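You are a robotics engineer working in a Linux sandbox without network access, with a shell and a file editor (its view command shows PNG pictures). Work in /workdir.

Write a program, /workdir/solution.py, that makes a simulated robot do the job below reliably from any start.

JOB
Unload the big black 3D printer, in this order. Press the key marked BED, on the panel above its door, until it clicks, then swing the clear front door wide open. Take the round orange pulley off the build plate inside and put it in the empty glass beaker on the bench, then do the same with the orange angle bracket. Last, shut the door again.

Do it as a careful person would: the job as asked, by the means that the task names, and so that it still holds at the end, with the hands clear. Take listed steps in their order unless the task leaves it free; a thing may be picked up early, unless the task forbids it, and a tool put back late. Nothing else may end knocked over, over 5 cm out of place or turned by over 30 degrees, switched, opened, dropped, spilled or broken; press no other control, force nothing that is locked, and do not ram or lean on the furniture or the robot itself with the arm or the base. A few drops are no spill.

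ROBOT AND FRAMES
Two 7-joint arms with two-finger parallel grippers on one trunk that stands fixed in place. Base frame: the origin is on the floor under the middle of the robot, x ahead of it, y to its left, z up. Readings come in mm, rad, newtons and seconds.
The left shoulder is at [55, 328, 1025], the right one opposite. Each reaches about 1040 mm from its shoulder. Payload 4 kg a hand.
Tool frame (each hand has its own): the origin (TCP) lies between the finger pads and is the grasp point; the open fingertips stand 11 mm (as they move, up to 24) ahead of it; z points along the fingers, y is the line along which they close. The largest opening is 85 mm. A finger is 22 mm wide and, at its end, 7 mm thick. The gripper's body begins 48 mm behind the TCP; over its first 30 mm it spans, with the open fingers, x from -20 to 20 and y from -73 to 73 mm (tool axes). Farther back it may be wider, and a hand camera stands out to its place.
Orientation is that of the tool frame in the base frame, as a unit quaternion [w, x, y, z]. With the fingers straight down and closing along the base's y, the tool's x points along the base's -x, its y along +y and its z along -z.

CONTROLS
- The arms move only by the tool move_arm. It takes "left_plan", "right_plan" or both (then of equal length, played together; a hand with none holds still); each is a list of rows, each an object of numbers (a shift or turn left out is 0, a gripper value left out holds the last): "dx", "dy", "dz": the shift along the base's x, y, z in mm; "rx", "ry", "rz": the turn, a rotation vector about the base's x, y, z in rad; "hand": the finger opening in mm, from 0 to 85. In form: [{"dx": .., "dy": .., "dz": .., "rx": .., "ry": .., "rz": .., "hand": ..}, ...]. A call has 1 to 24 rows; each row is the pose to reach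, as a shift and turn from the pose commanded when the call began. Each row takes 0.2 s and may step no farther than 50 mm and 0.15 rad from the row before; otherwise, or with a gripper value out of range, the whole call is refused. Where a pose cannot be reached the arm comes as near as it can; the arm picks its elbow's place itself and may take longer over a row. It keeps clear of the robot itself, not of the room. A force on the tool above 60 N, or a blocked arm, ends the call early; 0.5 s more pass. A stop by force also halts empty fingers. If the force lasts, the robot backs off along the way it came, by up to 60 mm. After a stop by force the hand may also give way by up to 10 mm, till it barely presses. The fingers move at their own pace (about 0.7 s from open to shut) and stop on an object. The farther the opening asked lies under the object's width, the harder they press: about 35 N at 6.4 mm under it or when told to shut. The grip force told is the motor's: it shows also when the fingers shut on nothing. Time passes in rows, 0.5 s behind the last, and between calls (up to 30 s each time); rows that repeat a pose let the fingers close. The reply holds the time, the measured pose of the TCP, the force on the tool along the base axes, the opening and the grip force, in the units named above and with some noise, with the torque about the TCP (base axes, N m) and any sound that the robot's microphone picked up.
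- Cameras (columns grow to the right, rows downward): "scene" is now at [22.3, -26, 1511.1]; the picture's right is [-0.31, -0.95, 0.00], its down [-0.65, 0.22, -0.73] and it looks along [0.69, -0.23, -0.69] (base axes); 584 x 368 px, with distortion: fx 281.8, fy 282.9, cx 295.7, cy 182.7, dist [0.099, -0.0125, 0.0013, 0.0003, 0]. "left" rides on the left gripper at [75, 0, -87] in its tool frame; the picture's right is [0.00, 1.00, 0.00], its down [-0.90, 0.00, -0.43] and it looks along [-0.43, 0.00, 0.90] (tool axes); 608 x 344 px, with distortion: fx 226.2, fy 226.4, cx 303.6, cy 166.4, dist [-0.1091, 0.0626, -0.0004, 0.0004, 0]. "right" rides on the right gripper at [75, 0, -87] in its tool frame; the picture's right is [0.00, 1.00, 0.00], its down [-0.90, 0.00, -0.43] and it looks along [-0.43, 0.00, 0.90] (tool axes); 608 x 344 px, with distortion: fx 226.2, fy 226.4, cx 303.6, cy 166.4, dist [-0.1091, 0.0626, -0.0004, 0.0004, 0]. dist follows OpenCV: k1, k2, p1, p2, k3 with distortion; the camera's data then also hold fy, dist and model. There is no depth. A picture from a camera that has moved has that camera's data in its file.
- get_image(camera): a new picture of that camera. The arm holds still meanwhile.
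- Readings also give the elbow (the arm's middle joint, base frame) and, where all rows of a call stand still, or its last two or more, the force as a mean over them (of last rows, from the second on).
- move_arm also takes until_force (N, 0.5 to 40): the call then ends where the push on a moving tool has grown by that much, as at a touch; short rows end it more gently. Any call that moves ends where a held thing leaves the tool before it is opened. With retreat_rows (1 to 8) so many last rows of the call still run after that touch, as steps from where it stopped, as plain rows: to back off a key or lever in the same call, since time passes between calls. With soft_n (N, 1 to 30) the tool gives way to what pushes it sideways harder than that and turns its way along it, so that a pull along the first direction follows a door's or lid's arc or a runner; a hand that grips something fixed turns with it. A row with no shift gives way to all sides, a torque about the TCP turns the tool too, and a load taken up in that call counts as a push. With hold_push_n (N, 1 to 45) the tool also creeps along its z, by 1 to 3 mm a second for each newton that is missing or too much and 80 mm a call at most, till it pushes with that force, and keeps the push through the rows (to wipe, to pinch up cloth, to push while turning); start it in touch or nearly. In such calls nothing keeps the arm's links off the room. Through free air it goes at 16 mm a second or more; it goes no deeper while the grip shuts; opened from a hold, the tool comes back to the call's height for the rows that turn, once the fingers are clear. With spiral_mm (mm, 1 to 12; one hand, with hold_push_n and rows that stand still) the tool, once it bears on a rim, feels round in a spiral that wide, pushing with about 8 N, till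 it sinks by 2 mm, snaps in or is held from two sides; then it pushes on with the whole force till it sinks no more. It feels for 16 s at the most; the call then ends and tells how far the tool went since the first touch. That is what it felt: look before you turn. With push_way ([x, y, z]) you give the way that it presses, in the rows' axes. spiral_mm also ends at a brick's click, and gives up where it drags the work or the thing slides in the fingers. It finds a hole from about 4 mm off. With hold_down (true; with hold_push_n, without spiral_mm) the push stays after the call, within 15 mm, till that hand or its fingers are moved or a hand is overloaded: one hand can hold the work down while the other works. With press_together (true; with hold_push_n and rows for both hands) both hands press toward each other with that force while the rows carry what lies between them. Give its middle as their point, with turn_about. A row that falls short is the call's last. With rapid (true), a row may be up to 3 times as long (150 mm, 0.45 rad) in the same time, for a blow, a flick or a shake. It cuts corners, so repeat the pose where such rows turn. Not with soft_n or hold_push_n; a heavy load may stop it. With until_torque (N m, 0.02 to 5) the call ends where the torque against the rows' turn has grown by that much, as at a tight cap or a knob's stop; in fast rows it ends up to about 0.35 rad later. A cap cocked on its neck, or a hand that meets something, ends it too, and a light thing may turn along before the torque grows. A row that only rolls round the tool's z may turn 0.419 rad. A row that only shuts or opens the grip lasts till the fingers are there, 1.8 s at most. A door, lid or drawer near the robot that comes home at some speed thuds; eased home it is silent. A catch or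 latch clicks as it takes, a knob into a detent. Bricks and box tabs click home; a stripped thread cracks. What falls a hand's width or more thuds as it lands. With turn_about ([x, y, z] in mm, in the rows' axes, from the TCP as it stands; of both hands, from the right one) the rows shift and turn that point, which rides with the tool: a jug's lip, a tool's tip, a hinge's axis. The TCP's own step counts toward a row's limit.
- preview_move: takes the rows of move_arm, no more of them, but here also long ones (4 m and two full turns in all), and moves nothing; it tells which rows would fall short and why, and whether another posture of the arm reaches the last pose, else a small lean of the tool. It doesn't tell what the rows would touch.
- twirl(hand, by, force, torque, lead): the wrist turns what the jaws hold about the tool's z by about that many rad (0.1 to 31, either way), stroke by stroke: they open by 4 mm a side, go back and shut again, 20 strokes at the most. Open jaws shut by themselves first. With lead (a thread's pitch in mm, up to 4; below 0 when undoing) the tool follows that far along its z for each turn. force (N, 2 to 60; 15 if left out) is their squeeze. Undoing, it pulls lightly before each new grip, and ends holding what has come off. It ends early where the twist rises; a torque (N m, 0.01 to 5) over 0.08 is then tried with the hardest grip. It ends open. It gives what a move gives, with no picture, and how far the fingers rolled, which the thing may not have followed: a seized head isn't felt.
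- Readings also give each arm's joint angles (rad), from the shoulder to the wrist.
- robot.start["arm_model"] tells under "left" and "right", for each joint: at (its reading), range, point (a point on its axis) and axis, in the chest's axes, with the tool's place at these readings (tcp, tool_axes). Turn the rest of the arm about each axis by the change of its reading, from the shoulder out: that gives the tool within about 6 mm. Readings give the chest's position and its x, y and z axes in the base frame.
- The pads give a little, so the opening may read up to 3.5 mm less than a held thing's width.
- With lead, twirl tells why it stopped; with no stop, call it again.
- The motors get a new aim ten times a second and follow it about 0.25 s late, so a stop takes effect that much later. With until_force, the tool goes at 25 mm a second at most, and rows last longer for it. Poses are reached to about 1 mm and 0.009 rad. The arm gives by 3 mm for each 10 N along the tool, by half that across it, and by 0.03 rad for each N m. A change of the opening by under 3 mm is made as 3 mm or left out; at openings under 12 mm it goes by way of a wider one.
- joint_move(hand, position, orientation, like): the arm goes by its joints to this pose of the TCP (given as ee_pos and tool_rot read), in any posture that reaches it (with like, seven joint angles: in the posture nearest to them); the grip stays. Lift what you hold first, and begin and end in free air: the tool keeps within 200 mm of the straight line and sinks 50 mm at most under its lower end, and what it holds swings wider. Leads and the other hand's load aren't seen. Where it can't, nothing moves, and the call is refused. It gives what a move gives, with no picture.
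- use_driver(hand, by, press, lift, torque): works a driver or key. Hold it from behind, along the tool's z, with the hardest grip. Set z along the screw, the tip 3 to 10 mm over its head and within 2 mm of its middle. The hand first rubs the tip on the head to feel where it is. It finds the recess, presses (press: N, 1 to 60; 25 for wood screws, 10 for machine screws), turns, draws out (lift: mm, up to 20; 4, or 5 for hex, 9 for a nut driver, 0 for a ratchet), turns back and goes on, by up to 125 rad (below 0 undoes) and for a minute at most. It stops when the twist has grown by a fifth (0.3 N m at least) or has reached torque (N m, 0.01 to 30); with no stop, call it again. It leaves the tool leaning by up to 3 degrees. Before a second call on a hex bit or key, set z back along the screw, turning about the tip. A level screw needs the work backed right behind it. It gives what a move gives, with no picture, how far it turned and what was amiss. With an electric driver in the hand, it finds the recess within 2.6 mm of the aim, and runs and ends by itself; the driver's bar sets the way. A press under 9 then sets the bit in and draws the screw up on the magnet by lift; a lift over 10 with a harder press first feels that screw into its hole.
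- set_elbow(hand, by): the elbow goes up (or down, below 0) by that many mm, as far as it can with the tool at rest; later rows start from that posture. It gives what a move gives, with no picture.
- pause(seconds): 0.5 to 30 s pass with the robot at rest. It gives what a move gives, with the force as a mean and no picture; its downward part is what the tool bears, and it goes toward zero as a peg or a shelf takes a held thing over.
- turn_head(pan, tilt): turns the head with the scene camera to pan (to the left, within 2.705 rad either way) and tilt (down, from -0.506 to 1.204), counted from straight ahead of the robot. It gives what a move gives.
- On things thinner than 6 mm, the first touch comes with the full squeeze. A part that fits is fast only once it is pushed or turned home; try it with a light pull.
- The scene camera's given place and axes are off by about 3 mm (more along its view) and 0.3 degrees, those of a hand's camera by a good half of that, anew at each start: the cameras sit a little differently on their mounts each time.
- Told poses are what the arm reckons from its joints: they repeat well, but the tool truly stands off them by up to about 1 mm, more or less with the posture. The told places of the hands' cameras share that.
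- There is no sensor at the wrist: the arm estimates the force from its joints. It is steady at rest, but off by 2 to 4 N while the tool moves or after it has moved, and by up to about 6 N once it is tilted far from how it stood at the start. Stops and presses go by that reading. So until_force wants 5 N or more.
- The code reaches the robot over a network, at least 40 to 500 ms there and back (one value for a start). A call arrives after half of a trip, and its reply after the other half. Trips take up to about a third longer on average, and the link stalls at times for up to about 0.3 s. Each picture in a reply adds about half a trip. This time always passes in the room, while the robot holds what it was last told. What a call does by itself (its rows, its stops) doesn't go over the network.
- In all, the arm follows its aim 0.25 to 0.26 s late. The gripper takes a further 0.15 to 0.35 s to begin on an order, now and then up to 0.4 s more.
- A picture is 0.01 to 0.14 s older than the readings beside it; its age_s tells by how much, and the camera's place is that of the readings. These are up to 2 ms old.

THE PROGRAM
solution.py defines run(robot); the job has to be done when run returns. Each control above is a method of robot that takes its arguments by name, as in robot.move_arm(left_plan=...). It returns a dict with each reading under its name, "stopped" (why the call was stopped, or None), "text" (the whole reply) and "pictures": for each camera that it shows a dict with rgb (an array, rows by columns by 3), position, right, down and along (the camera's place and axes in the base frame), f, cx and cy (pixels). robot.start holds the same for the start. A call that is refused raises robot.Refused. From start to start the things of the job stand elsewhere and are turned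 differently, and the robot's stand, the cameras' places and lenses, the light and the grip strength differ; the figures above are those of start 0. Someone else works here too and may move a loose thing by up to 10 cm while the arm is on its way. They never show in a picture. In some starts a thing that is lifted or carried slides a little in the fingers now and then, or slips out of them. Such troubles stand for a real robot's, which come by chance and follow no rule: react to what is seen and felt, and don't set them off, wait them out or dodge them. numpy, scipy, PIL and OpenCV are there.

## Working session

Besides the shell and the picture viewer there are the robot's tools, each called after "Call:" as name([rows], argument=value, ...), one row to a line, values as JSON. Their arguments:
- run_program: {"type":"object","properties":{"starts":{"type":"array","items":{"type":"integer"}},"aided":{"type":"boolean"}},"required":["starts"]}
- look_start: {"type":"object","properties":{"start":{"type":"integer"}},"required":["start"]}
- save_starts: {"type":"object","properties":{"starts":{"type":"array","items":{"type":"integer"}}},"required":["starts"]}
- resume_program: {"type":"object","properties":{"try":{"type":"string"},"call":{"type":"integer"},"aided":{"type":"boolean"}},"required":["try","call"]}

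Start 0 reads:
time: 0.0
left_ee_pos: [373.7, 335.0, 1129.7]
left_tool_rot: [0.001, -0.001, 1.0, 0.0]
left_force: [0.0, 0.0, 0.0]
left_torque: [0.0, 0.0, 0.0]
left_finger_gap: 85.3
left_grip_force: 0.0
left_joint angles: [-1.873, -0.293, -1.415, 1.567, -0.291, 1.618, -2.695]
left_elbow: [88.2, 204.8, 1426.1]
right_ee_pos: [373.0, -334.8, 1128.9]
right_tool_rot: [-0.001, -0.001, 1.0, 0.002]
right_force: [0.0, 0.0, 0.0]
right_torque: [0.0, 0.0, 0.0]
right_finger_gap: 85.3
right_grip_force: 0.0
right_joint angles: [-1.878, -0.298, -1.412, 1.569, -0.297, 1.621, -2.683]
right_elbow: [89.0, -203.1, 1425.0]
chest position: [0.0, -0.1, 1024.8]
chest axes: [[1.0, 0.0, 0.0], [0.0, 1.0, 0.0], [0.0, 0.0, 1.0]]
head pan, tilt: [-0.319, 0.757]
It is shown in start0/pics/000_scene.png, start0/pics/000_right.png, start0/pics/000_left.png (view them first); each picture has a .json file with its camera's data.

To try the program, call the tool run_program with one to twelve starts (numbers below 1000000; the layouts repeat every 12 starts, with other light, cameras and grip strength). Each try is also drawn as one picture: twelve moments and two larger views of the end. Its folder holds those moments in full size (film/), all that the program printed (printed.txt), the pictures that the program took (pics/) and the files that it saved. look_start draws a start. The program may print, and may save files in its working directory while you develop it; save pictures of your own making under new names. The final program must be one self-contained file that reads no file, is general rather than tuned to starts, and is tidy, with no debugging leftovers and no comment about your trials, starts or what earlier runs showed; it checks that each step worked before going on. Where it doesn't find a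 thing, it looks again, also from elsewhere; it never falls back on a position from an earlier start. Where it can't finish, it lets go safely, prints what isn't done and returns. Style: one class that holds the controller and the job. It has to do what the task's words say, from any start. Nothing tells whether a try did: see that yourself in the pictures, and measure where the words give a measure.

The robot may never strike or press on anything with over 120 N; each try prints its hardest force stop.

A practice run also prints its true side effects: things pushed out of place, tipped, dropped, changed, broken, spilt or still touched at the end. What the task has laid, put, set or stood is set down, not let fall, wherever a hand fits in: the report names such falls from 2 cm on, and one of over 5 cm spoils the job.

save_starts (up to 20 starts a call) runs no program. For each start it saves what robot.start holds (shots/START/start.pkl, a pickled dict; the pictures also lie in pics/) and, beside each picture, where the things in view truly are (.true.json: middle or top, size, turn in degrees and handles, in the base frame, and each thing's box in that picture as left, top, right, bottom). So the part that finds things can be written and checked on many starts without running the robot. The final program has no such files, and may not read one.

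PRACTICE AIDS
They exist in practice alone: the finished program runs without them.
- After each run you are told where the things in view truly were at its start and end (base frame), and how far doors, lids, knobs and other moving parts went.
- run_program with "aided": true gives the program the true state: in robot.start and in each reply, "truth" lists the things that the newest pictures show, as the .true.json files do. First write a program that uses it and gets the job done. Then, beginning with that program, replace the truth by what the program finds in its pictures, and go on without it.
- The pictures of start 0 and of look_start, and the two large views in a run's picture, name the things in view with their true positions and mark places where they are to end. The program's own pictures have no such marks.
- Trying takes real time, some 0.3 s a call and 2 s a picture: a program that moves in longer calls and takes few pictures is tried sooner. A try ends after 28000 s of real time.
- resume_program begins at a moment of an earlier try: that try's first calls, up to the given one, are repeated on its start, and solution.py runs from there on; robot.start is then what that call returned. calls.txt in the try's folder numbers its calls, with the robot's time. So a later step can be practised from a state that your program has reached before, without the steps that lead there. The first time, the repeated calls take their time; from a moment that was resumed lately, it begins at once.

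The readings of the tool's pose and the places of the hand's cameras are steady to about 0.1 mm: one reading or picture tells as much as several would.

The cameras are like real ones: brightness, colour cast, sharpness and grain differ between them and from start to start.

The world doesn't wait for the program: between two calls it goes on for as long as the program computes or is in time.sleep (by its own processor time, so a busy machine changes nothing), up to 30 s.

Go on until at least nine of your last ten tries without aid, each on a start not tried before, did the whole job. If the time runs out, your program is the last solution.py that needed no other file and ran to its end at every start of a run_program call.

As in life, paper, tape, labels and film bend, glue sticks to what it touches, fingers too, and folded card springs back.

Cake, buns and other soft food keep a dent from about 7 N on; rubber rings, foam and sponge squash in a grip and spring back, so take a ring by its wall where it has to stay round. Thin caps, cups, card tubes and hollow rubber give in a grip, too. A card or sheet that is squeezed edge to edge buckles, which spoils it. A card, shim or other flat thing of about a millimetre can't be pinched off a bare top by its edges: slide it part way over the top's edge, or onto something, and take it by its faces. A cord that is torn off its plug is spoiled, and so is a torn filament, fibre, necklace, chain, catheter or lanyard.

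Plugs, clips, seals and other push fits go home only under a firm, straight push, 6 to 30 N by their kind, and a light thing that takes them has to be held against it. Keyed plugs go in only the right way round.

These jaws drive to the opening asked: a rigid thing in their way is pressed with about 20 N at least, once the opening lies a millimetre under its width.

```bash
cd /workdir; ls -laR . | head -50; cat start0/pics/*.json
```

```text
.:
total 16
drwxr-xr-x  4 agent agent 4096 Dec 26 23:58 .
drwxr-xr-x 22 root  root  4096 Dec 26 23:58 ..
drwxr-xr-x  2 agent agent 4096 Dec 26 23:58 pics
drwxr-xr-x  3 agent agent 4096 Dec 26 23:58 start0

./pics:
total 8
drwxr-xr-x 2 agent agent 4096 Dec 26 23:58 .
drwxr-xr-x 4 agent agent 4096 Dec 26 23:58 ..

./start0:
total 12
drwxr-xr-x 3 agent agent 4096 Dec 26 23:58 .
drwxr-xr-x 4 agent agent 4096 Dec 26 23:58 ..
drwxr-xr-x 2 agent agent 4096 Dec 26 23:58 pics

./start0/pics:
total 964
drwxr-xr-x 2 agent agent   4096 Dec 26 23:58 .
drwxr-xr-x 3 agent agent   4096 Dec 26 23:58 ..
-rw-r--r-- 1 agent agent    271 Jan  1  1970 000_left.json
-rw-r--r-- 1 agent agent 308896 Jan  1  1970 000_left.png
-rw-r--r-- 1 agent agent    273 Jan  1  1970 000_right.json
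-rw-r--r-- 1 agent agent 306141 Jan  1  1970 000_right.png
-rw-r--r-- 1 agent agent    273 Jan  1  1970 000_scene.json
-rw-r--r-- 1 agent agent 346275 Jan  1  1970 000_scene.png
{"position": [297.8, 334.9, 1217.5], "right": [-0.0005, 1.0, 0.0007], "down": [0.9016, 0.0001, 0.4325], "along": [0.4325, 0.0008, -0.9016], "f": 226.2, "cx": 303.6, "cy": 166.4, "fy": 226.4, "dist": [-0.1091, 0.0626, -0.0004, 0.0004, 0], "model": "radial", "age_s": 0.05}{"position": [298.4, -334.6, 1216.4], "right": [-0.0019, 1.0, 0.0038], "down": [0.9029, 0.0001, 0.4299], "along": [0.4299, 0.0042, -0.9029], "f": 226.2, "cx": 303.6, "cy": 166.4, "fy": 226.4, "dist": [-0.1091, 0.0626, -0.0004, 0.0004, 0], "model": "radial", "age_s": 0.053}{"position": [22.3, -26.0, 1511.1], "right": [-0.3143, -0.9493, 0.0], "down": [-0.6526, 0.2161, -0.7263], "along": [0.6894, -0.2283, -0.6874], "f": 281.8, "cx": 295.7, "cy": 182.7, "fy": 282.9, "dist": [0.099, -0.0125, 0.0013, 0.0003, 0], "model": "radial", "age_s": 0.032}
```

View /workdir/start0/pics/000_scene.png

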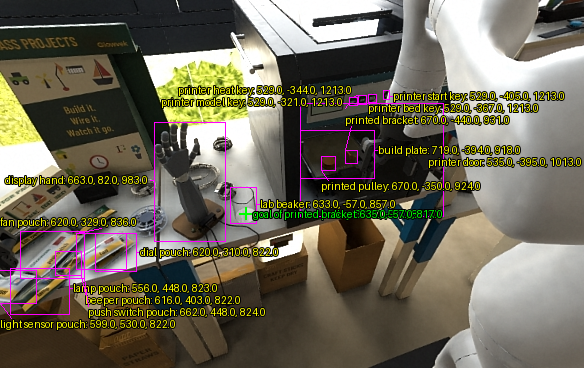

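View /workdir/start0/pics/000_right.png

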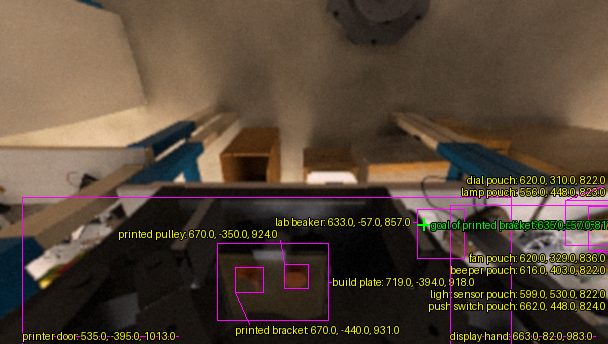

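View /workdir/start0/pics/000_left.png

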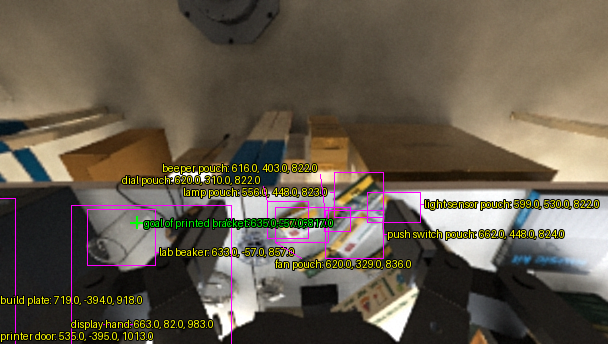

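Call:
save_starts(starts=[0,1,2,3,4,5,6,7,8,9,10,11])

```text
shots/0: start.pkl, pics/000_scene.true.json, pics/000_right.true.json, pics/000_left.true.json
shots/1: start.pkl, pics/000_scene.true.json, pics/000_right.true.json, pics/000_left.true.json
shots/2: start.pkl, pics/000_scene.true.json, pics/000_right.true.json, pics/000_left.true.json
shots/3: start.pkl, pics/000_scene.true.json, pics/000_right.true.json, pics/000_left.true.json
shots/4: start.pkl, pics/000_scene.true.json, pics/000_right.true.json, pics/000_left.true.json
shots/5: start.pkl, pics/000_scene.true.json, pics/000_right.true.json, pics/000_left.true.json
shots/6: start.pkl, pics/000_scene.true.json, pics/000_right.true.json, pics/000_left.true.json
shots/7: start.pkl, pics/000_scene.true.json, pics/000_right.true.json, pics/000_left.true.json
shots/8: start.pkl, pics/000_scene.true.json, pics/000_right.true.json, pics/000_left.true.json
shots/9: start.pkl, pics/000_scene.true.json, pics/000_right.true.json, pics/000_left.true.json
shots/10: start.pkl, pics/000_scene.true.json, pics/000_right.true.json, pics/000_left.true.json
shots/11: start.pkl, pics/000_scene.true.json, pics/000_right.true.json, pics/000_left.true.json
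```

```bash
cd /workdir; ls -R shots/0; cat shots/0/pics/000_scene.true.json; python3 -c "
import pickle
d=pickle.load(open('shots/0/start.pkl','rb'))
for k,v in d.items():
    if k=='pictures':
        for c,p in v.items(): print(c,{a:(b if a!='rgb' else b.shape) for a,b in p.items()})
    else: print(k,repr(v))
"; nproc; free -g; python3 -c "import cv2,scipy,numpy;print(cv2.__version__,scipy.__version__,numpy.__version__)"; pip list 2>/dev/null
```

```text
shots/0:
pics
start.pkl

shots/0/pics:
000_left.json
000_left.png
000_left.true.json
000_right.json
000_right.png
000_right.true.json
000_scene.json
000_scene.png
000_scene.true.json
{"time_s": 0.0, "things": [{"name": "printer bed key", "centre": [529.0, -367.0, 1213.0], "handles": [[526.0, -367.0, 1213.0]], "moves": "slides", "axis": [1.0, 0.0, 0.0], "now": -0.0, "shut_open": [0.0, 2.0], "box": [368, 94, 376, 102]}, {"name": "printer door", "centre": [535.0, -395.0, 1013.0], "handles": [[523.0, -568.0, 1055.0]], "moves": "turns", "axis": [0.0, 0.0, -1.0], "pivot": [531.0, -207.0, 1010.0], "now": 0.0, "shut_open": [0.0, 115.0], "box": [300, 103, 443, 216]}, {"name": "printed pulley", "centre": [670.0, -350.0, 924.0], "size": [44.0, 44.0, 20.0], "yaw": -90.0, "tilt": 0, "foot_top_z": [914.0, 934.0], "box": [321, 156, 335, 170]}, {"name": "lab beaker", "centre": [633.0, -57.0, 857.0], "size": [75.0, 71.0, 95.0], "yaw": 9.0, "tilt": 0, "foot_top_z": [810.0, 905.0], "box": [230, 187, 256, 223]}, {"name": "printed bracket", "centre": [670.0, -440.0, 931.0], "size": [50.0, 30.0, 35.0], "yaw": -90.0, "tilt": 0, "foot_top_z": [914.0, 949.0], "box": [345, 150, 357, 163]}, {"name": "printer heat key", "centre": [529.0, -344.0, 1213.0], "handles": [[526.0, -344.0, 1213.0]], "moves": "slides", "axis": [1.0, 0.0, 0.0], "now":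 -0.0, "shut_open": [0.0, 2.0], "box": [358, 95, 366, 104]}, {"name": "printer model key", "centre": [529.0, -321.0, 1213.0], "handles": [[526.0, -321.0, 1213.0]], "moves": "slides", "axis": [1.0, 0.0, 0.0], "now": -0.0, "shut_open": [0.0, 2.0], "box": [349, 97, 357, 105]}, {"name": "printer start key", "centre": [529.0, -405.0, 1213.0], "handles": [[526.0, -405.0, 1213.0]], "moves": "slides", "axis": [1.0, 0.0, 0.0], "now": -0.0, "shut_open": [0.0, 2.0], "box": [383, 90, 389, 99]}, {"name": "lamp pouch", "centre": [556.0, 448.0, 823.0], "size": [90.0, 60.0, 15.0], "yaw": -48.0, "tilt": 4, "foot_top_z": [812.0, 834.0], "box": [10, 268, 69, 314]}, {"name": "fan pouch", "centre": [620.0, 329.0, 836.0], "size": [95.0, 60.0, 14.0], "yaw": -60.0, "tilt": 0, "foot_top_z": [829.0, 842.0], "box": [76, 233, 126, 269]}, {"name": "dial pouch", "centre": [620.0, 310.0, 822.0], "size": [100.0, 60.0, 14.0], "yaw": -52.0, "tilt": 0, "foot_top_z": [815.0, 829.0], "box": [95, 233, 136, 271]}, {"name": "beeper pouch", "centre": [616.0, 403.0, 822.0], "size": [60.0, 40.0, 14.0], "yaw": -30.0, "tilt": 0, "foot_top_z": [815.0, 829.0], "box": [55, 251, 81, 275]}, {"name": "build plate", "centre": [719.0, -394.0, 918.0], "size": [208.0, 235.0, 16.0], "yaw": -90.0, "tilt": 0, "foot_top_z": [910.0, 926.0], "handles": [[613.0, -394.0, 919.0]], "box": [300, 130, 374, 178]}, {"name": "light sensor pouch", "centre": [599.0, 530.0, 822.0], "size": [100.0, 65.0, 14.0], "yaw": -119.0, "tilt": 0, "foot_top_z": [815.0, 828.0], "box": [-13, 270, 36, 303]}, {"name": "push switch pouch", "centre": [662.0, 448.0, 824.0], "size": [125.0, 70.0, 13.0], "yaw": -34.0, "tilt": 3, "foot_top_z": [814.0, 834.0], "box": [20, 231, 84, 278]}, {"name": "display hand", "centre": [663.0, 82.0, 983.0], "size": [156.0, 151.0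, 347.0], "yaw": -90.0, "tilt": 0, "foot_top_z": [810.0, 1157.0], "box": [154, 122, 225, 241]}]}stopped None
text 'time: 0.0\nleft_ee_pos: [373.7, 335.0, 1129.7]\nleft_tool_rot: [0.001, -0.001, 1.0, 0.0]\nleft_force: [0.0, 0.0, 0.0]\nleft_torque: [0.0, 0.0, 0.0]\nleft_finger_gap: 85.3\nleft_grip_force: 0.0\nleft_joint angles: [-1.873, -0.293, -1.415, 1.567, -0.291, 1.618, -2.695]\nleft_elbow: [88.2, 204.8, 1426.1]\nright_ee_pos: [373.0, -334.8, 1128.9]\nright_tool_rot: [-0.001, -0.001, 1.0, 0.002]\nright_force: [0.0, 0.0, 0.0]\nright_torque: [0.0, 0.0, 0.0]\nright_finger_gap: 85.3\nright_grip_force: 0.0\nright_joint angles: [-1.878, -0.298, -1.412, 1.569, -0.297, 1.621, -2.683]\nright_elbow: [89.0, -203.1, 1425.0]\nchest position: [0.0, -0.1, 1024.8]\nchest axes: [[1.0, 0.0, 0.0], [0.0, 1.0, 0.0], [0.0, 0.0, 1.0]]\nhead pan, tilt: [-0.319, 0.757]'
time 0.0
left_ee_pos [373.7, 335.0, 1129.7]
left_tool_rot [0.001, -0.001, 1.0, 0.0]
left_force [0.0, 0.0, 0.0]
left_torque [0.0, 0.0, 0.0]
left_finger_gap 85.3
left_grip_force 0.0
left_joint angles [-1.873, -0.293, -1.415, 1.567, -0.291, 1.618, -2.695]
left_elbow [88.2, 204.8, 1426.1]
right_ee_pos [373.0, -334.8, 1128.9]
right_tool_rot [-0.001, -0.001, 1.0, 0.002]
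right_force [0.0, 0.0, 0.0]
right_torque [0.0, 0.0, 0.0]
right_finger_gap 85.3
right_grip_force 0.0
right_joint angles [-1.878, -0.298, -1.412, 1.569, -0.297, 1.621, -2.683]
right_elbow [89.0, -203.1, 1425.0]
chest position [0.0, -0.1, 1024.8]
chest axes [[1.0, 0.0, 0.0], [0.0, 1.0, 0.0], [0.0, 0.0, 1.0]]
head pan, tilt [-0.319, 0.757]
scene {'position': array([  22.3,  -26. , 1511.1]), 'right': array([-0.3143, -0.9493,  0.    ]), 'down': array([-0.6526,  0.2161, -0.7263]), 'along': array([ 0.6894, -0.2283, -0.6874]), 'f': 281.8, 'cx': 295.7, 'cy': 182.7, 'fy': 282.9, 'dist': array([ 0.099 , -0.0125,  0.0013,  0.0003,  0.    ]), 'model': 'radial', 'age_s': 0.032, 'rgb': (368, 584, 3)}
right {'position': array([ 298.4, -334.6, 1216.4]), 'right': array([-0.0019,  1.    ,  0.0038]), 'down': array([9.029e-01, 1.000e-04, 4.299e-01]), 'along': array([ 0.4299,  0.0042, -0.9029]), 'f': 226.2, 'cx': 303.6, 'cy': 166.4, 'fy': 226.4, 'dist': array([-0.1091,  0.0626, -0.0004,  0.0004,  0.    ]), 'model': 'radial', 'age_s': 0.053, 'rgb': (344, 608, 3)}
left {'position': array([ 297.8,  334.9, 1217.5]), 'right': array([-5.e-04,  1.e+00,  7.e-04]), 'down': array([9.016e-01, 1.000e-04, 4.325e-01]), 'along': array([ 4.325e-01,  8.000e-04, -9.016e-01]), 'f': 226.2, 'cx': 303.6, 'cy': 166.4, 'fy': 226.4, 'dist': array([-0.1091,  0.0626, -0.0004,  0.0004,  0.    ]), 'model': 'radial', 'age_s': 0.05, 'rgb': (344, 608, 3)}
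arm_model {'left': {'at': [-1.87204, -0.29374, -1.41599, 1.56678, -0.29077, 1.61809, -2.69426], 'range': [[-3.05433, 3.05433], [-2.19911, 2.19911], [-3.05433, 3.05433], [0.03491, 2.53073], [-3.05433, 3.05433], [-2.04204, 2.04204], [-3.05433, 3.05433]], 'point': [[60.0, 330.0, -128.4], [54.9, 328.4, 0.0], [66.8, 268.4, 201.4], [87.6, 204.7, 400.9], [278.0, 289.5, 409.2], [373.4, 335.2, 414.3], [373.7, 335.1, 246.9]], 'axis': [[0.0, 0.0, -1.0], [-0.955, -0.2966, 0.0], [0.0859, -0.2764, 0.9572], [-0.4278, 0.8574, 0.286], [0.9001, 0.4329, 0.0484], [-0.4334, 0.9012, -0.0003], [0.0011, 0.0002, -1.0]], 'slides': [False, False, False, False, False, False, False], 'tcp': [373.8, 335.1, 104.8], 'tool_axes': [[-1.0, -0.0009, -0.0011], [-0.0009, 1.0, 0.0002], [0.0011, 0.0002, -1.0]]}, 'right': {'at': [-1.87728, -0.2981, -1.41267, 1.56888, -0.29706, 1.62159, -2.68205], 'range': [[-3.05433, 3.05433], [-2.19911, 2.19911], [-3.05433, 3.05433], [0.03491, 2.53073], [-3.05433, 3.05433], [-2.04204, 2.04204], [-3.05433, 3.05433]], 'point': [[60.0, -330.0, -128.4], [54.9, -328.4, 0.0], [67.4, -267.5, 201.1], [88.8, -203.2, 400.4], [278.4, -289.6, 408.5], [373.5, -336.2, 413.6], [373.3, -335.5, 246.2]], 'axis': [[0.0, 0.0, 1.0], [0.9534, -0.3016, 0.0], [-0.0886, -0.28, -0.9559], [0.4348, 0.8525, -0.29], [-0.8963, 0.4408, -0.0481], [0.4412, 0.8974, 0.0024], [0.0014, -0.0033, 1.0]], 'slides': [False, False, False, False, False, False, False], 'tcp': [373.1, -335.0, 104.1], 'tool_axes': [[-1.0, -0.0026, 0.0014], [-0.0025, 1.0, 0.0033], [-0.0014, 0.0033, -1.0]]}}
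2
               total        used        free      shared  buff/cache   available
Mem:               3           0           3           0           0           3
Swap:              0           0           0
4.12.0 1.16.1 2.3.5
```

```bash
cd /workdir; cat > truth_tab.py <<'E'
import json,pickle,sys
import numpy as np
for s in map(int,sys.argv[1:]):
    d=pickle.load(open(f'shots/{s}/start.pkl','rb'))
    T={}
    for c in ['scene','left','right']:
        for t in json.load(open(f'shots/{s}/pics/000_{c}.true.json'))['things']: T.setdefault(t['name'],t)
    print('==',s,d['head pan, tilt'],d['chest position'],d['left_ee_pos'],d['right_ee_pos'],d['pictures']['scene']['position'],d['pictures']['scene']['f'],d['pictures']['right']['f'],d['pictures']['scene']['rgb'].shape,d['pictures']['right']['rgb'].shape)
    for n in sorted(T):
        if 'pouch' in n: continue
        t=T[n]
        print('  ',n,{k:v for k,v in t.items() if k not in('name','box','moves','now','tilt')})
E
python3 truth_tab.py 0 1 2 3 4 5 6 7 8 9 10 11
python3 -c "
import pickle,cv2,numpy as np
ims=[pickle.load(open(f'shots/{s}/start.pkl','rb'))['pictures']['scene']['rgb'] for s in range(12)]
ims=[cv2.resize(i,(584,368)) for i in ims]
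m=np.vstack([np.hstack(ims[i*3:i*3+3]) for i in range(4)])
cv2.imwrite('pics/all_scene.png',m[:,:,::-1])
cv2.imwrite('pics/s0.png',cv2.resize(ims[0],None,fx=3,fy=3,interpolation=cv2.INTER_CUBIC)[:,:,::-1])
"
```

```text
== 0 [-0.319, 0.757] [0.0, -0.1, 1024.8] [373.7, 335.0, 1129.7] [373.0, -334.8, 1128.9] [  22.3  -26.  1511.1] 281.8 226.2 (368, 584, 3) (344, 608, 3)
   build plate {'centre': [719.0, -394.0, 918.0], 'size': [208.0, 235.0, 16.0], 'yaw': -90.0, 'foot_top_z': [910.0, 926.0], 'handles': [[613.0, -394.0, 919.0]]}
   display hand {'centre': [663.0, 82.0, 983.0], 'size': [156.0, 151.0, 347.0], 'yaw': -90.0, 'foot_top_z': [810.0, 1157.0]}
   lab beaker {'centre': [633.0, -57.0, 857.0], 'size': [75.0, 71.0, 95.0], 'yaw': 9.0, 'foot_top_z': [810.0, 905.0]}
   printed bracket {'centre': [670.0, -440.0, 931.0], 'size': [50.0, 30.0, 35.0], 'yaw': -90.0, 'foot_top_z': [914.0, 949.0]}
   printed pulley {'centre': [670.0, -350.0, 924.0], 'size': [44.0, 44.0, 20.0], 'yaw': -90.0, 'foot_top_z': [914.0, 934.0]}
   printer bed key {'centre': [529.0, -367.0, 1213.0], 'handles': [[526.0, -367.0, 1213.0]], 'axis': [1.0, 0.0, 0.0], 'shut_open': [0.0, 2.0]}
   printer door {'centre': [535.0, -395.0, 1013.0], 'handles': [[523.0, -568.0, 1055.0]], 'axis': [0.0, 0.0, -1.0], 'pivot': [531.0, -207.0, 1010.0], 'shut_open': [0.0, 115.0]}
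   printer heat key {'centre': [529.0, -344.0, 1213.0], 'handles': [[526.0, -344.0, 1213.0]], 'axis': [1.0, 0.0, 0.0], 'shut_open': [0.0, 2.0]}
   printer model key {'centre': [529.0, -321.0, 1213.0], 'handles': [[526.0, -321.0, 1213.0]], 'axis': [1.0, 0.0, 0.0], 'shut_open': [0.0, 2.0]}
   printer start key {'centre': [529.0, -405.0, 1213.0], 'handles': [[526.0, -405.0, 1213.0]], 'axis': [1.0, 0.0, 0.0], 'shut_open': [0.0, 2.0]}
== 1 [0.251, 0.787] [-0.1, 0.1, 1024.7] [373.5, 335.4, 1129.2] [373.8, -335.3, 1129.0] [  22.7   20.2 1508.7] 218.5 226.2 (368, 584, 3) (344, 608, 3)
   lab beaker {'centre': [845.0, 284.0, 857.0], 'size': [75.0, 71.0, 95.0], 'yaw': -85.0, 'foot_top_z': [810.0, 905.0]}
   laminated sign {'centre': [747.0, -560.0, 1144.0], 'size': [298.0, 210.0, 1.0], 'yaw': -90.0, 'foot_top_z': [1039.0, 1249.0]}
   printed bracket {'centre': [870.0, -90.0, 931.0], 'size': [50.0, 30.0, 35.0], 'yaw': -90.0, 'foot_top_z': [914.0, 949.0]}
   printed pulley {'centre': [870.0, 0.0, 924.0], 'size': [44.0, 44.0, 20.0], 'yaw': -90.0, 'foot_top_z': [914.0, 934.0]}
   printer bed key {'centre': [729.0, -17.0, 1213.0], 'handles': [[726.0, -17.0, 1213.0]], 'axis': [1.0, 0.0, 0.0], 'shut_open': [0.0, 2.0]}
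   printer door {'centre': [735.0, -45.0, 1013.0], 'handles': [[723.0, -218.0, 1055.0]], 'axis': [0.0, 0.0, -1.0], 'pivot': [731.0, 143.0, 1010.0], 'shut_open': [0.0, 115.0]}
   printer stop key {'centre': [729.0, -79.0, 1213.0], 'handles': [[726.0, -79.0, 1213.0]], 'axis': [1.0, 0.0, 0.0], 'shut_open': [0.0, 2.0]}
== 2 [0.073, 0.635] [-0.0, 0.2, 1024.8] [373.3, 335.4, 1129.1] [373.7, -336.1, 1129.1] [  31.     6.3 1521.6] 204.5 226.2 (368, 584, 3) (344, 608, 3)
   lab beaker {'centre': [779.0, 232.0, 857.0], 'size': [75.0, 71.0, 95.0], 'yaw': -92.0, 'foot_top_z': [810.0, 905.0]}
   laminated sign {'centre': [697.0, -610.0, 1144.0], 'size': [298.0, 210.0, 1.0], 'yaw': -90.0, 'foot_top_z': [1039.0, 1249.0]}
   printed bracket {'centre': [820.0, -140.0, 931.0], 'size': [50.0, 30.0, 35.0], 'yaw': -90.0, 'foot_top_z': [914.0, 949.0]}
   printed pulley {'centre': [820.0, -50.0, 924.0], 'size': [44.0, 44.0, 20.0], 'yaw': -90.0, 'foot_top_z': [914.0, 934.0]}
   printer bed key {'centre': [679.0, -67.0, 1213.0], 'handles': [[676.0, -67.0, 1213.0]], 'axis': [1.0, 0.0, 0.0], 'shut_open': [0.0, 2.0]}
   printer door {'centre': [685.0, -95.0, 1013.0], 'handles': [[673.0, -268.0, 1055.0]], 'axis': [0.0, 0.0, -1.0], 'pivot': [681.0, 93.0, 1010.0], 'shut_open': [0.0, 115.0]}
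   printer heat key {'centre': [679.0, -44.0, 1213.0], 'handles': [[676.0, -44.0, 1213.0]], 'axis': [1.0, 0.0, 0.0], 'shut_open': [0.0, 2.0]}
   printer model key {'centre': [679.0, -21.0, 1213.0], 'handles': [[676.0, -21.0, 1213.0]], 'axis': [1.0, 0.0, 0.0], 'shut_open': [0.0, 2.0]}
   printer start key {'centre': [679.0, -105.0, 1213.0], 'handles': [[676.0, -105.0, 1213.0]], 'axis': [1.0, 0.0, 0.0], 'shut_open': [0.0, 2.0]}
   printer stop key {'centre': [679.0, -129.0, 1213.0], 'handles': [[676.0, -129.0, 1213.0]], 'axis': [1.0, 0.0, 0.0], 'shut_open': [0.0, 2.0]}
== 3 [0.22, 0.831] [-0.1, -0.0, 1024.8] [373.8, 335.1, 1129.5] [373.6, -336.2, 1129.1] [  21.3   17.2 1505.2] 203.8 226.2 (368, 584, 3) (344, 608, 3)
   card linkage {'centre': [673.0, -529.0, 1271.0], 'size': [123.0, 39.0, 15.0], 'yaw': -90.0, 'foot_top_z': [1264.0, 1279.0]}
   display hand lead {'centre': [670.0, 340.0, 805.0], 'corners': [[735.0, 382.0, 833.0], [711.0, 410.0, 833.0], [636.0, 281.0, 790.0], [645.0, 271.0, 810.0]], 'top_z': 833.0}
   lab beaker {'centre': [752.0, 300.0, 857.0], 'size': [75.0, 71.0, 95.0], 'yaw': -171.0, 'foot_top_z': [810.0, 905.0]}
   laminated sign {'centre': [647.0, -560.0, 1144.0], 'size': [298.0, 210.0, 1.0], 'yaw': -90.0, 'foot_top_z': [1039.0, 1249.0]}
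   printed bracket {'centre': [770.0, -90.0, 931.0], 'size': [50.0, 30.0, 35.0], 'yaw': -90.0, 'foot_top_z': [914.0, 949.0]}
   printed pulley {'centre': [770.0, 0.0, 924.0], 'size': [44.0, 44.0, 20.0], 'yaw': -90.0, 'foot_top_z': [914.0, 934.0]}
   printer bed key {'centre': [629.0, -17.0, 1213.0], 'handles': [[626.0, -17.0, 1213.0]], 'axis': [1.0, 0.0, 0.0], 'shut_open': [0.0, 2.0]}
   printer door {'centre': [635.0, -45.0, 1013.0], 'handles': [[623.0, -218.0, 1055.0]], 'axis': [0.0, 0.0, -1.0], 'pivot': [631.0, 143.0, 1010.0], 'shut_open': [0.0, 115.0]}
   printer heat key {'centre': [629.0, 6.0, 1213.0], 'handles': [[626.0, 6.0, 1213.0]], 'axis': [1.0, 0.0, 0.0], 'shut_open': [0.0, 2.0]}
   printer model key {'centre': [629.0, 29.0, 1213.0], 'handles': [[626.0, 29.0, 1213.0]], 'axis': [1.0, 0.0, 0.0], 'shut_open': [0.0, 2.0]}
   printer start key {'centre': [629.0, -55.0, 1213.0], 'handles': [[626.0, -55.0, 1213.0]], 'axis': [1.0, 0.0, 0.0], 'shut_open': [0.0, 2.0]}
   printer stop key {'centre': [629.0, -79.0, 1213.0], 'handles': [[626.0, -79.0, 1213.0]], 'axis': [1.0, 0.0, 0.0], 'shut_open': [0.0, 2.0]}
== 4 [-0.03, 0.682] [0.1, 0.0, 1024.9] [374.4, 335.3, 1129.3] [374.0, -335.6, 1129.1] [  29.6   -2.6 1517.5] 206.5 226.2 (368, 584, 3) (344, 608, 3)
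   card linkage {'centre': [673.0, -529.0, 1271.0], 'size': [123.0, 39.0, 15.0], 'yaw': -90.0, 'foot_top_z': [1264.0, 1279.0]}
   display hand lead {'centre': [670.0, 340.0, 805.0], 'corners': [[735.0, 382.0, 833.0], [711.0, 410.0, 833.0], [636.0, 281.0, 790.0], [645.0, 271.0, 810.0]], 'top_z': 833.0}
   lab beaker {'centre': [736.0, 292.0, 857.0], 'size': [75.0, 71.0, 95.0], 'yaw': -89.0, 'foot_top_z': [810.0, 905.0]}
   laminated sign {'centre': [647.0, -560.0, 1144.0], 'size': [298.0, 210.0, 1.0], 'yaw': -90.0, 'foot_top_z': [1039.0, 1249.0]}
   printed bracket {'centre': [770.0, -90.0, 931.0], 'size': [50.0, 30.0, 35.0], 'yaw': -90.0, 'foot_top_z': [914.0, 949.0]}
   printed pulley {'centre': [770.0, 0.0, 924.0], 'size': [44.0, 44.0, 20.0], 'yaw': -90.0, 'foot_top_z': [914.0, 934.0]}
   printer bed key {'centre': [629.0, -17.0, 1213.0], 'handles': [[626.0, -17.0, 1213.0]], 'axis': [1.0, 0.0, 0.0], 'shut_open': [0.0, 2.0]}
   printer door {'centre': [635.0, -45.0, 1013.0], 'handles': [[623.0, -218.0, 1055.0]], 'axis': [0.0, 0.0, -1.0], 'pivot': [631.0, 143.0, 1010.0], 'shut_open': [0.0, 115.0]}
   printer heat key {'centre': [629.0, 6.0, 1213.0], 'handles': [[626.0, 6.0, 1213.0]], 'axis': [1.0, 0.0, 0.0], 'shut_open': [0.0, 2.0]}
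   printer model key {'centre': [629.0, 29.0, 1213.0], 'handles': [[626.0, 29.0, 1213.0]], 'axis': [1.0, 0.0, 0.0], 'shut_open': [0.0, 2.0]}
   printer start key {'centre': [629.0, -55.0, 1213.0], 'handles': [[626.0, -55.0, 1213.0]], 'axis': [1.0, 0.0, 0.0], 'shut_open': [0.0, 2.0]}
   printer stop key {'centre': [629.0, -79.0, 1213.0], 'handles': [[626.0, -79.0, 1213.0]], 'axis': [1.0, 0.0, 0.0], 'shut_open': [0.0, 2.0]}
== 5 [-0.267, 0.682] [-0.0, -0.1, 1024.9] [373.8, 335.2, 1129.6] [372.9, -335.4, 1128.6] [  26.5  -22.7 1517.4] 249.4 226.2 (368, 584, 3) (344, 608, 3)
   lab beaker {'centre': [800.0, 247.0, 857.0], 'size': [75.0, 71.0, 95.0], 'yaw': -173.0, 'foot_top_z': [810.0, 905.0]}
   laminated sign {'centre': [697.0, -610.0, 1144.0], 'size': [298.0, 210.0, 1.0], 'yaw': -90.0, 'foot_top_z': [1039.0, 1249.0]}
   printed bracket {'centre': [820.0, -140.0, 931.0], 'size': [50.0, 30.0, 35.0], 'yaw': -90.0, 'foot_top_z': [914.0, 949.0]}
   printed pulley {'centre': [820.0, -50.0, 924.0], 'size': [44.0, 44.0, 20.0], 'yaw': -90.0, 'foot_top_z': [914.0, 934.0]}
   printer bed key {'centre': [679.0, -67.0, 1213.0], 'handles': [[676.0, -67.0, 1213.0]], 'axis': [1.0, 0.0, 0.0], 'shut_open': [0.0, 2.0]}
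   printer door {'centre': [685.0, -95.0, 1013.0], 'handles': [[673.0, -268.0, 1055.0]], 'axis': [0.0, 0.0, -1.0], 'pivot': [681.0, 93.0, 1010.0], 'shut_open': [0.0, 115.0]}
   printer heat key {'centre': [679.0, -44.0, 1213.0], 'handles': [[676.0, -44.0, 1213.0]], 'axis': [1.0, 0.0, 0.0], 'shut_open': [0.0, 2.0]}
   printer model key {'centre': [679.0, -21.0, 1213.0], 'handles': [[676.0, -21.0, 1213.0]], 'axis': [1.0, 0.0, 0.0], 'shut_open': [0.0, 2.0]}
   printer start key {'centre': [679.0, -105.0, 1213.0], 'handles': [[676.0, -105.0, 1213.0]], 'axis': [1.0, 0.0, 0.0], 'shut_open': [0.0, 2.0]}
   printer stop key {'centre': [679.0, -129.0, 1213.0], 'handles': [[676.0, -129.0, 1213.0]], 'axis': [1.0, 0.0, 0.0], 'shut_open': [0.0, 2.0]}
== 6 [0.314, 0.642] [-0.0, -0.0, 1024.8] [373.8, 335.1, 1128.9] [373.6, -335.3, 1129.1] [  26.8   26.9 1520.9] 220.2 226.2 (368, 584, 3) (344, 608, 3)
   display hand {'centre': [411.0, 456.0, 983.0], 'size': [156.0, 151.0, 347.0], 'yaw': -45.0, 'foot_top_z': [810.0, 1157.0]}
   display hand lead {'centre': [410.0, 326.0, 805.0], 'corners': [[426.0, 401.0, 833.0], [390.0, 404.0, 833.0], [428.0, 259.0, 790.0], [441.0, 259.0, 810.0]], 'top_z': 833.0}
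   lab beaker {'centre': [497.0, 333.0, 857.0], 'size': [75.0, 71.0, 95.0], 'yaw': 34.0, 'foot_top_z': [810.0, 905.0]}
   light string reel {'centre': [332.0, 576.0, 831.0], 'size': [98.0, 98.0, 32.0], 'yaw': -45.0, 'foot_top_z': [815.0, 847.0]}
   printed bracket {'centre': [785.0, 92.0, 931.0], 'size': [50.0, 30.0, 35.0], 'yaw': -45.0, 'foot_top_z': [914.0, 949.0]}
   printed pulley {'centre': [721.0, 156.0, 924.0], 'size': [44.0, 44.0, 20.0], 'yaw': -45.0, 'foot_top_z': [914.0, 934.0]}
   printer bed key {'centre': [633.0, 44.0, 1213.0], 'handles': [[632.0, 42.0, 1213.0]], 'axis': [0.71, 0.71, 0.0], 'shut_open': [0.0, 2.0]}
   printer door {'centre': [658.0, 28.0, 1013.0], 'handles': [[771.0, -103.0, 1055.0]], 'axis': [0.0, 0.0, -1.0], 'pivot': [522.0, 158.0, 1010.0], 'shut_open': [0.0, 115.0]}
   printer heat key {'centre': [617.0, 60.0, 1213.0], 'handles': [[616.0, 58.0, 1213.0]], 'axis': [0.71, 0.71, 0.0], 'shut_open': [0.0, 2.0]}
   printer model key {'centre': [601.0, 76.0, 1213.0], 'handles': [[599.0, 75.0, 1213.0]], 'axis': [0.71, 0.71, 0.0], 'shut_open': [0.0, 2.0]}
   printer start key {'centre': [660.0, 17.0, 1213.0], 'handles': [[659.0, 15.0, 1213.0]], 'axis': [0.71, 0.71, 0.0], 'shut_open': [0.0, 2.0]}
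   tied lead hank {'centre': [544.0, 453.0, 824.0], 'size': [74.0, 63.0, 29.0], 'yaw': 15.0, 'foot_top_z': [810.0, 839.0]}
== 7 [-0.065, 0.754] [-0.2, 0.1, 1024.7] [373.6, 335.5, 1129.6] [373.7, -335.8, 1129.1] [  26.5   -5.4 1511.4] 233.6 226.2 (368, 584, 3) (344, 608, 3)
   card linkage {'centre': [623.0, -579.0, 1271.0], 'size': [123.0, 39.0, 15.0], 'yaw': -90.0, 'foot_top_z': [1264.0, 1279.0]}
   display hand {'centre': [713.0, 382.0, 983.0], 'size': [156.0, 151.0, 347.0], 'yaw': -90.0, 'foot_top_z': [810.0, 1157.0]}
   display hand lead {'centre': [620.0, 290.0, 805.0], 'corners': [[685.0, 332.0, 833.0], [661.0, 360.0, 833.0], [586.0, 231.0, 790.0], [595.0, 221.0, 810.0]], 'top_z': 833.0}
   front linkage arm {'centre': [621.0, -667.0, 1269.0], 'axis': [0.0, 0.0, 1.0], 'pivot': [630.0, -628.0, 1264.0], 'shut_open': [-90.0, 90.0]}
   lab beaker {'centre': [674.0, 233.0, 857.0], 'size': [75.0, 71.0, 95.0], 'yaw': 82.0, 'foot_top_z': [810.0, 905.0]}
   laminated sign {'centre': [597.0, -610.0, 1144.0], 'size': [298.0, 210.0, 1.0], 'yaw': -90.0, 'foot_top_z': [1039.0, 1249.0]}
   printed bracket {'centre': [720.0, -140.0, 931.0], 'size': [50.0, 30.0, 35.0], 'yaw': -90.0, 'foot_top_z': [914.0, 949.0]}
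   printed pulley {'centre': [720.0, -50.0, 924.0], 'size': [44.0, 44.0, 20.0], 'yaw': -90.0, 'foot_top_z': [914.0, 934.0]}
   printer bed key {'centre': [579.0, -67.0, 1213.0], 'handles': [[576.0, -67.0, 1213.0]], 'axis': [1.0, 0.0, 0.0], 'shut_open': [0.0, 2.0]}
   printer door {'centre': [585.0, -95.0, 1013.0], 'handles': [[573.0, -268.0, 1055.0]], 'axis': [0.0, 0.0, -1.0], 'pivot': [581.0, 93.0, 1010.0], 'shut_open': [0.0, 115.0]}
   printer heat key {'centre': [579.0, -44.0, 1213.0], 'handles': [[576.0, -44.0, 1213.0]], 'axis': [1.0, 0.0, 0.0], 'shut_open': [0.0, 2.0]}
   printer model key {'centre': [579.0, -21.0, 1213.0], 'handles': [[576.0, -21.0, 1213.0]], 'axis': [1.0, 0.0, 0.0], 'shut_open': [0.0, 2.0]}
   printer start key {'centre': [579.0, -105.0, 1213.0], 'handles': [[576.0, -105.0, 1213.0]], 'axis': [1.0, 0.0, 0.0], 'shut_open': [0.0, 2.0]}
   printer stop key {'centre': [579.0, -129.0, 1213.0], 'handles': [[576.0, -129.0, 1213.0]], 'axis': [1.0, 0.0, 0.0], 'shut_open': [0.0, 2.0]}
== 8 [0.108, 0.712] [-0.0, 0.1, 1025.1] [374.0, 334.8, 1128.9] [373.7, -335.6, 1129.3] [  27.9    9.1 1514.9] 265.4 226.2 (368, 584, 3) (344, 608, 3)
   card linkage {'centre': [673.0, -529.0, 1271.0], 'size': [123.0, 39.0, 15.0], 'yaw': -90.0, 'foot_top_z': [1264.0, 1279.0]}
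   display hand lead {'centre': [670.0, 340.0, 805.0], 'corners': [[735.0, 382.0, 833.0], [711.0, 410.0, 833.0], [636.0, 281.0, 790.0], [645.0, 271.0, 810.0]], 'top_z': 833.0}
   lab beaker {'centre': [725.0, 287.0, 857.0], 'size': [75.0, 71.0, 95.0], 'yaw': 172.0, 'foot_top_z': [810.0, 905.0]}
   laminated sign {'centre': [647.0, -560.0, 1144.0], 'size': [298.0, 210.0, 1.0], 'yaw': -90.0, 'foot_top_z': [1039.0, 1249.0]}
   printed bracket {'centre': [770.0, -90.0, 931.0], 'size': [50.0, 30.0, 35.0], 'yaw': -90.0, 'foot_top_z': [914.0, 949.0]}
   printed pulley {'centre': [770.0, 0.0, 924.0], 'size': [44.0, 44.0, 20.0], 'yaw': -90.0, 'foot_top_z': [914.0, 934.0]}
   printer bed key {'centre': [629.0, -17.0, 1213.0], 'handles': [[626.0, -17.0, 1213.0]], 'axis': [1.0, 0.0, 0.0], 'shut_open': [0.0, 2.0]}
   printer door {'centre': [635.0, -45.0, 1013.0], 'handles': [[623.0, -218.0, 1055.0]], 'axis': [0.0, 0.0, -1.0], 'pivot': [631.0, 143.0, 1010.0], 'shut_open': [0.0, 115.0]}
   printer heat key {'centre': [629.0, 6.0, 1213.0], 'handles': [[626.0, 6.0, 1213.0]], 'axis': [1.0, 0.0, 0.0], 'shut_open': [0.0, 2.0]}
   printer model key {'centre': [629.0, 29.0, 1213.0], 'handles': [[626.0, 29.0, 1213.0]], 'axis': [1.0, 0.0, 0.0], 'shut_open': [0.0, 2.0]}
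   printer start key {'centre': [629.0, -55.0, 1213.0], 'handles': [[626.0, -55.0, 1213.0]], 'axis': [1.0, 0.0, 0.0], 'shut_open': [0.0, 2.0]}
   printer stop key {'centre': [629.0, -79.0, 1213.0], 'handles': [[626.0, -79.0, 1213.0]], 'axis': [1.0, 0.0, 0.0], 'shut_open': [0.0, 2.0]}
== 9 [0.38, 0.834] [-0.0, 0.1, 1024.8] [373.5, 335.5, 1129.6] [373.3, -335.1, 1129.3] [  17.3   29.3 1505. ] 288.4 226.2 (368, 584, 3) (344, 608, 3)
   build plate {'centre': [751.0, 265.0, 918.0], 'size': [208.0, 235.0, 16.0], 'yaw': -45.0, 'foot_top_z': [910.0, 926.0], 'handles': [[677.0, 190.0, 919.0]]}
   display hand {'centre': [375.0, 562.0, 983.0], 'size': [156.0, 151.0, 347.0], 'yaw': -45.0, 'foot_top_z': [810.0, 1157.0]}
   display hand lead {'centre': [375.0, 432.0, 805.0], 'corners': [[391.0, 507.0, 833.0], [354.0, 510.0, 833.0], [393.0, 365.0, 790.0], [406.0, 365.0, 810.0]], 'top_z': 833.0}
   lab beaker {'centre': [465.0, 457.0, 857.0], 'size': [75.0, 71.0, 95.0], 'yaw': -39.0, 'foot_top_z': [810.0, 905.0]}
   printed bracket {'centre': [750.0, 198.0, 931.0], 'size': [50.0, 30.0, 35.0], 'yaw': -45.0, 'foot_top_z': [914.0, 949.0]}
   printed pulley {'centre': [686.0, 262.0, 924.0], 'size': [44.0, 44.0, 20.0], 'yaw': -45.0, 'foot_top_z': [914.0, 934.0]}
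   printer bed key {'centre': [598.0, 150.0, 1213.0], 'handles': [[596.0, 148.0, 1213.0]], 'axis': [0.71, 0.71, 0.0], 'shut_open': [0.0, 2.0]}
   printer door {'centre': [623.0, 134.0, 1013.0], 'handles': [[736.0, 4.0, 1055.0]], 'axis': [0.0, 0.0, -1.0], 'pivot': [486.0, 264.0, 1010.0], 'shut_open': [0.0, 115.0]}
   printer heat key {'centre': [582.0, 166.0, 1213.0], 'handles': [[580.0, 164.0, 1213.0]], 'axis': [0.71, 0.71, 0.0], 'shut_open': [0.0, 2.0]}
   printer model key {'centre': [566.0, 182.0, 1213.0], 'handles': [[564.0, 181.0, 1213.0]], 'axis': [0.71, 0.71, 0.0], 'shut_open': [0.0, 2.0]}
   printer start key {'centre': [625.0, 123.0, 1213.0], 'handles': [[623.0, 121.0, 1213.0]], 'axis': [0.71, 0.71, 0.0], 'shut_open': [0.0, 2.0]}
   printer stop key {'centre': [642.0, 106.0, 1213.0], 'handles': [[640.0, 104.0, 1213.0]], 'axis': [0.71, 0.71, 0.0], 'shut_open': [0.0, 2.0]}
   tied lead hank {'centre': [509.0, 559.0, 824.0], 'size': [74.0, 63.0, 29.0], 'yaw': 15.0, 'foot_top_z': [810.0, 839.0]}
== 10 [0.047, 0.702] [0.1, 0.0, 1024.9] [373.6, 335.0, 1128.6] [499.0, -335.8, 1129.2] [  28.7    4.1 1515.8] 273.4 226.2 (368, 584, 3) (344, 608, 3)
   display hand {'centre': [375.0, 492.0, 983.0], 'size': [156.0, 151.0, 347.0], 'yaw': -45.0, 'foot_top_z': [810.0, 1157.0]}
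   display hand lead {'centre': [375.0, 361.0, 805.0], 'corners': [[391.0, 436.0, 833.0], [354.0, 440.0, 833.0], [393.0, 295.0, 790.0], [406.0, 295.0, 810.0]], 'top_z': 833.0}
   display hand light button {'centre': [422.0, 453.0, 827.0], 'handles': [[422.0, 453.0, 829.0]], 'axis': [0.0, 0.0, -1.0], 'shut_open': [0.0, 2.0]}
   lab beaker {'centre': [463.0, 375.0, 857.0], 'size': [75.0, 71.0, 95.0], 'yaw': 81.0, 'foot_top_z': [810.0, 905.0]}
   light string reel {'centre': [297.0, 611.0, 831.0], 'size': [98.0, 98.0, 32.0], 'yaw': -45.0, 'foot_top_z': [815.0, 847.0]}
   printed bracket {'centre': [750.0, 127.0, 931.0], 'size': [50.0, 30.0, 35.0], 'yaw': -45.0, 'foot_top_z': [914.0, 949.0]}
   printed pulley {'centre': [686.0, 191.0, 924.0], 'size': [44.0, 44.0, 20.0], 'yaw': -45.0, 'foot_top_z': [914.0, 934.0]}
   printer bed key {'centre': [598.0, 79.0, 1213.0], 'handles': [[596.0, 77.0, 1213.0]], 'axis': [0.71, 0.71, 0.0], 'shut_open': [0.0, 2.0]}
   printer door {'centre': [623.0, 64.0, 1013.0], 'handles': [[736.0, -67.0, 1055.0]], 'axis': [0.0, 0.0, -1.0], 'pivot': [486.0, 194.0, 1010.0], 'shut_open': [0.0, 115.0]}
   printer heat key {'centre': [582.0, 95.0, 1213.0], 'handles': [[580.0, 94.0, 1213.0]], 'axis': [0.71, 0.71, 0.0], 'shut_open': [0.0, 2.0]}
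   printer model key {'centre': [566.0, 112.0, 1213.0], 'handles': [[564.0, 110.0, 1213.0]], 'axis': [0.71, 0.71, 0.0], 'shut_open': [0.0, 2.0]}
   printer start key {'centre': [625.0, 52.0, 1213.0], 'handles': [[623.0, 51.0, 1213.0]], 'axis': [0.71, 0.71, 0.0], 'shut_open': [0.0, 2.0]}
   printer stop key {'centre': [642.0, 35.0, 1213.0], 'handles': [[640.0, 34.0, 1213.0]], 'axis': [0.71, 0.71, 0.0], 'shut_open': [0.0, 2.0]}
   small usb plug {'centre': [334.0, 449.0, 832.0], 'size': [11.0, 11.0, 11.0], 'yaw': -45.0, 'foot_top_z': [826.0, 837.0]}
   tied lead hank {'centre': [509.0, 488.0, 824.0], 'size': [74.0, 63.0, 29.0], 'yaw': 15.0, 'foot_top_z': [810.0, 839.0]}
== 11 [0.171, 0.911] [0.1, -0.0, 1024.8] [354.4, 442.5, 1129.3] [373.9, -335.4, 1128.5] [  17.8   12.8 1499. ] 259.3 226.2 (368, 584, 3) (344, 608, 3)
   build plate {'centre': [681.0, 265.0, 918.0], 'size': [208.0, 235.0, 16.0], 'yaw': -45.0, 'foot_top_z': [910.0, 926.0], 'handles': [[606.0, 190.0, 919.0]]}
   display hand {'centre': [305.0, 562.0, 983.0], 'size': [156.0, 151.0, 347.0], 'yaw': -45.0, 'foot_top_z': [810.0, 1157.0]}
   display hand lead {'centre': [304.0, 432.0, 805.0], 'corners': [[320.0, 507.0, 833.0], [284.0, 510.0, 833.0], [322.0, 365.0, 790.0], [335.0, 365.0, 810.0]], 'top_z': 833.0}
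   lab beaker {'centre': [400.0, 445.0, 857.0], 'size': [75.0, 71.0, 95.0], 'yaw': 62.0, 'foot_top_z': [810.0, 905.0]}
   light string reel {'centre': [226.0, 682.0, 831.0], 'size': [98.0, 98.0, 32.0], 'yaw': -45.0, 'foot_top_z': [815.0, 847.0]}
   printed bracket {'centre': [679.0, 198.0, 931.0], 'size': [50.0, 30.0, 35.0], 'yaw': -45.0, 'foot_top_z': [914.0, 949.0]}
   printed pulley {'centre': [615.0, 262.0, 924.0], 'size': [44.0, 44.0, 20.0], 'yaw': -45.0, 'foot_top_z': [914.0, 934.0]}
   printer bed key {'centre': [527.0, 150.0, 1213.0], 'handles': [[526.0, 148.0, 1213.0]], 'axis': [0.71, 0.71, 0.0], 'shut_open': [0.0, 2.0]}
   printer door {'centre': [552.0, 134.0, 1013.0], 'handles': [[665.0, 4.0, 1055.0]], 'axis': [0.0, 0.0, -1.0], 'pivot': [416.0, 264.0, 1010.0], 'shut_open': [0.0, 115.0]}
   printer heat key {'centre': [511.0, 166.0, 1213.0], 'handles': [[509.0, 164.0, 1213.0]], 'axis': [0.71, 0.71, 0.0], 'shut_open': [0.0, 2.0]}
   printer model key {'centre': [495.0, 182.0, 1213.0], 'handles': [[493.0, 181.0, 1213.0]], 'axis': [0.71, 0.71, 0.0], 'shut_open': [0.0, 2.0]}
   printer start key {'centre': [554.0, 123.0, 1213.0], 'handles': [[553.0, 121.0, 1213.0]], 'axis': [0.71, 0.71, 0.0], 'shut_open': [0.0, 2.0]}
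   printer stop key {'centre': [571.0, 106.0, 1213.0], 'handles': [[570.0, 104.0, 1213.0]], 'axis': [0.71, 0.71, 0.0], 'shut_open': [0.0, 2.0]}
   three-d printer {'centre': [741.0, 319.0, 1060.0], 'size': [542.0, 539.0, 500.0], 'yaw': -45.0, 'foot_top_z': [810.0, 1310.0]}
   tied lead hank {'centre': [438.0, 559.0, 824.0], 'size': [74.0, 63.0, 29.0], 'yaw': 15.0, 'foot_top_z': [810.0, 839.0]}
```

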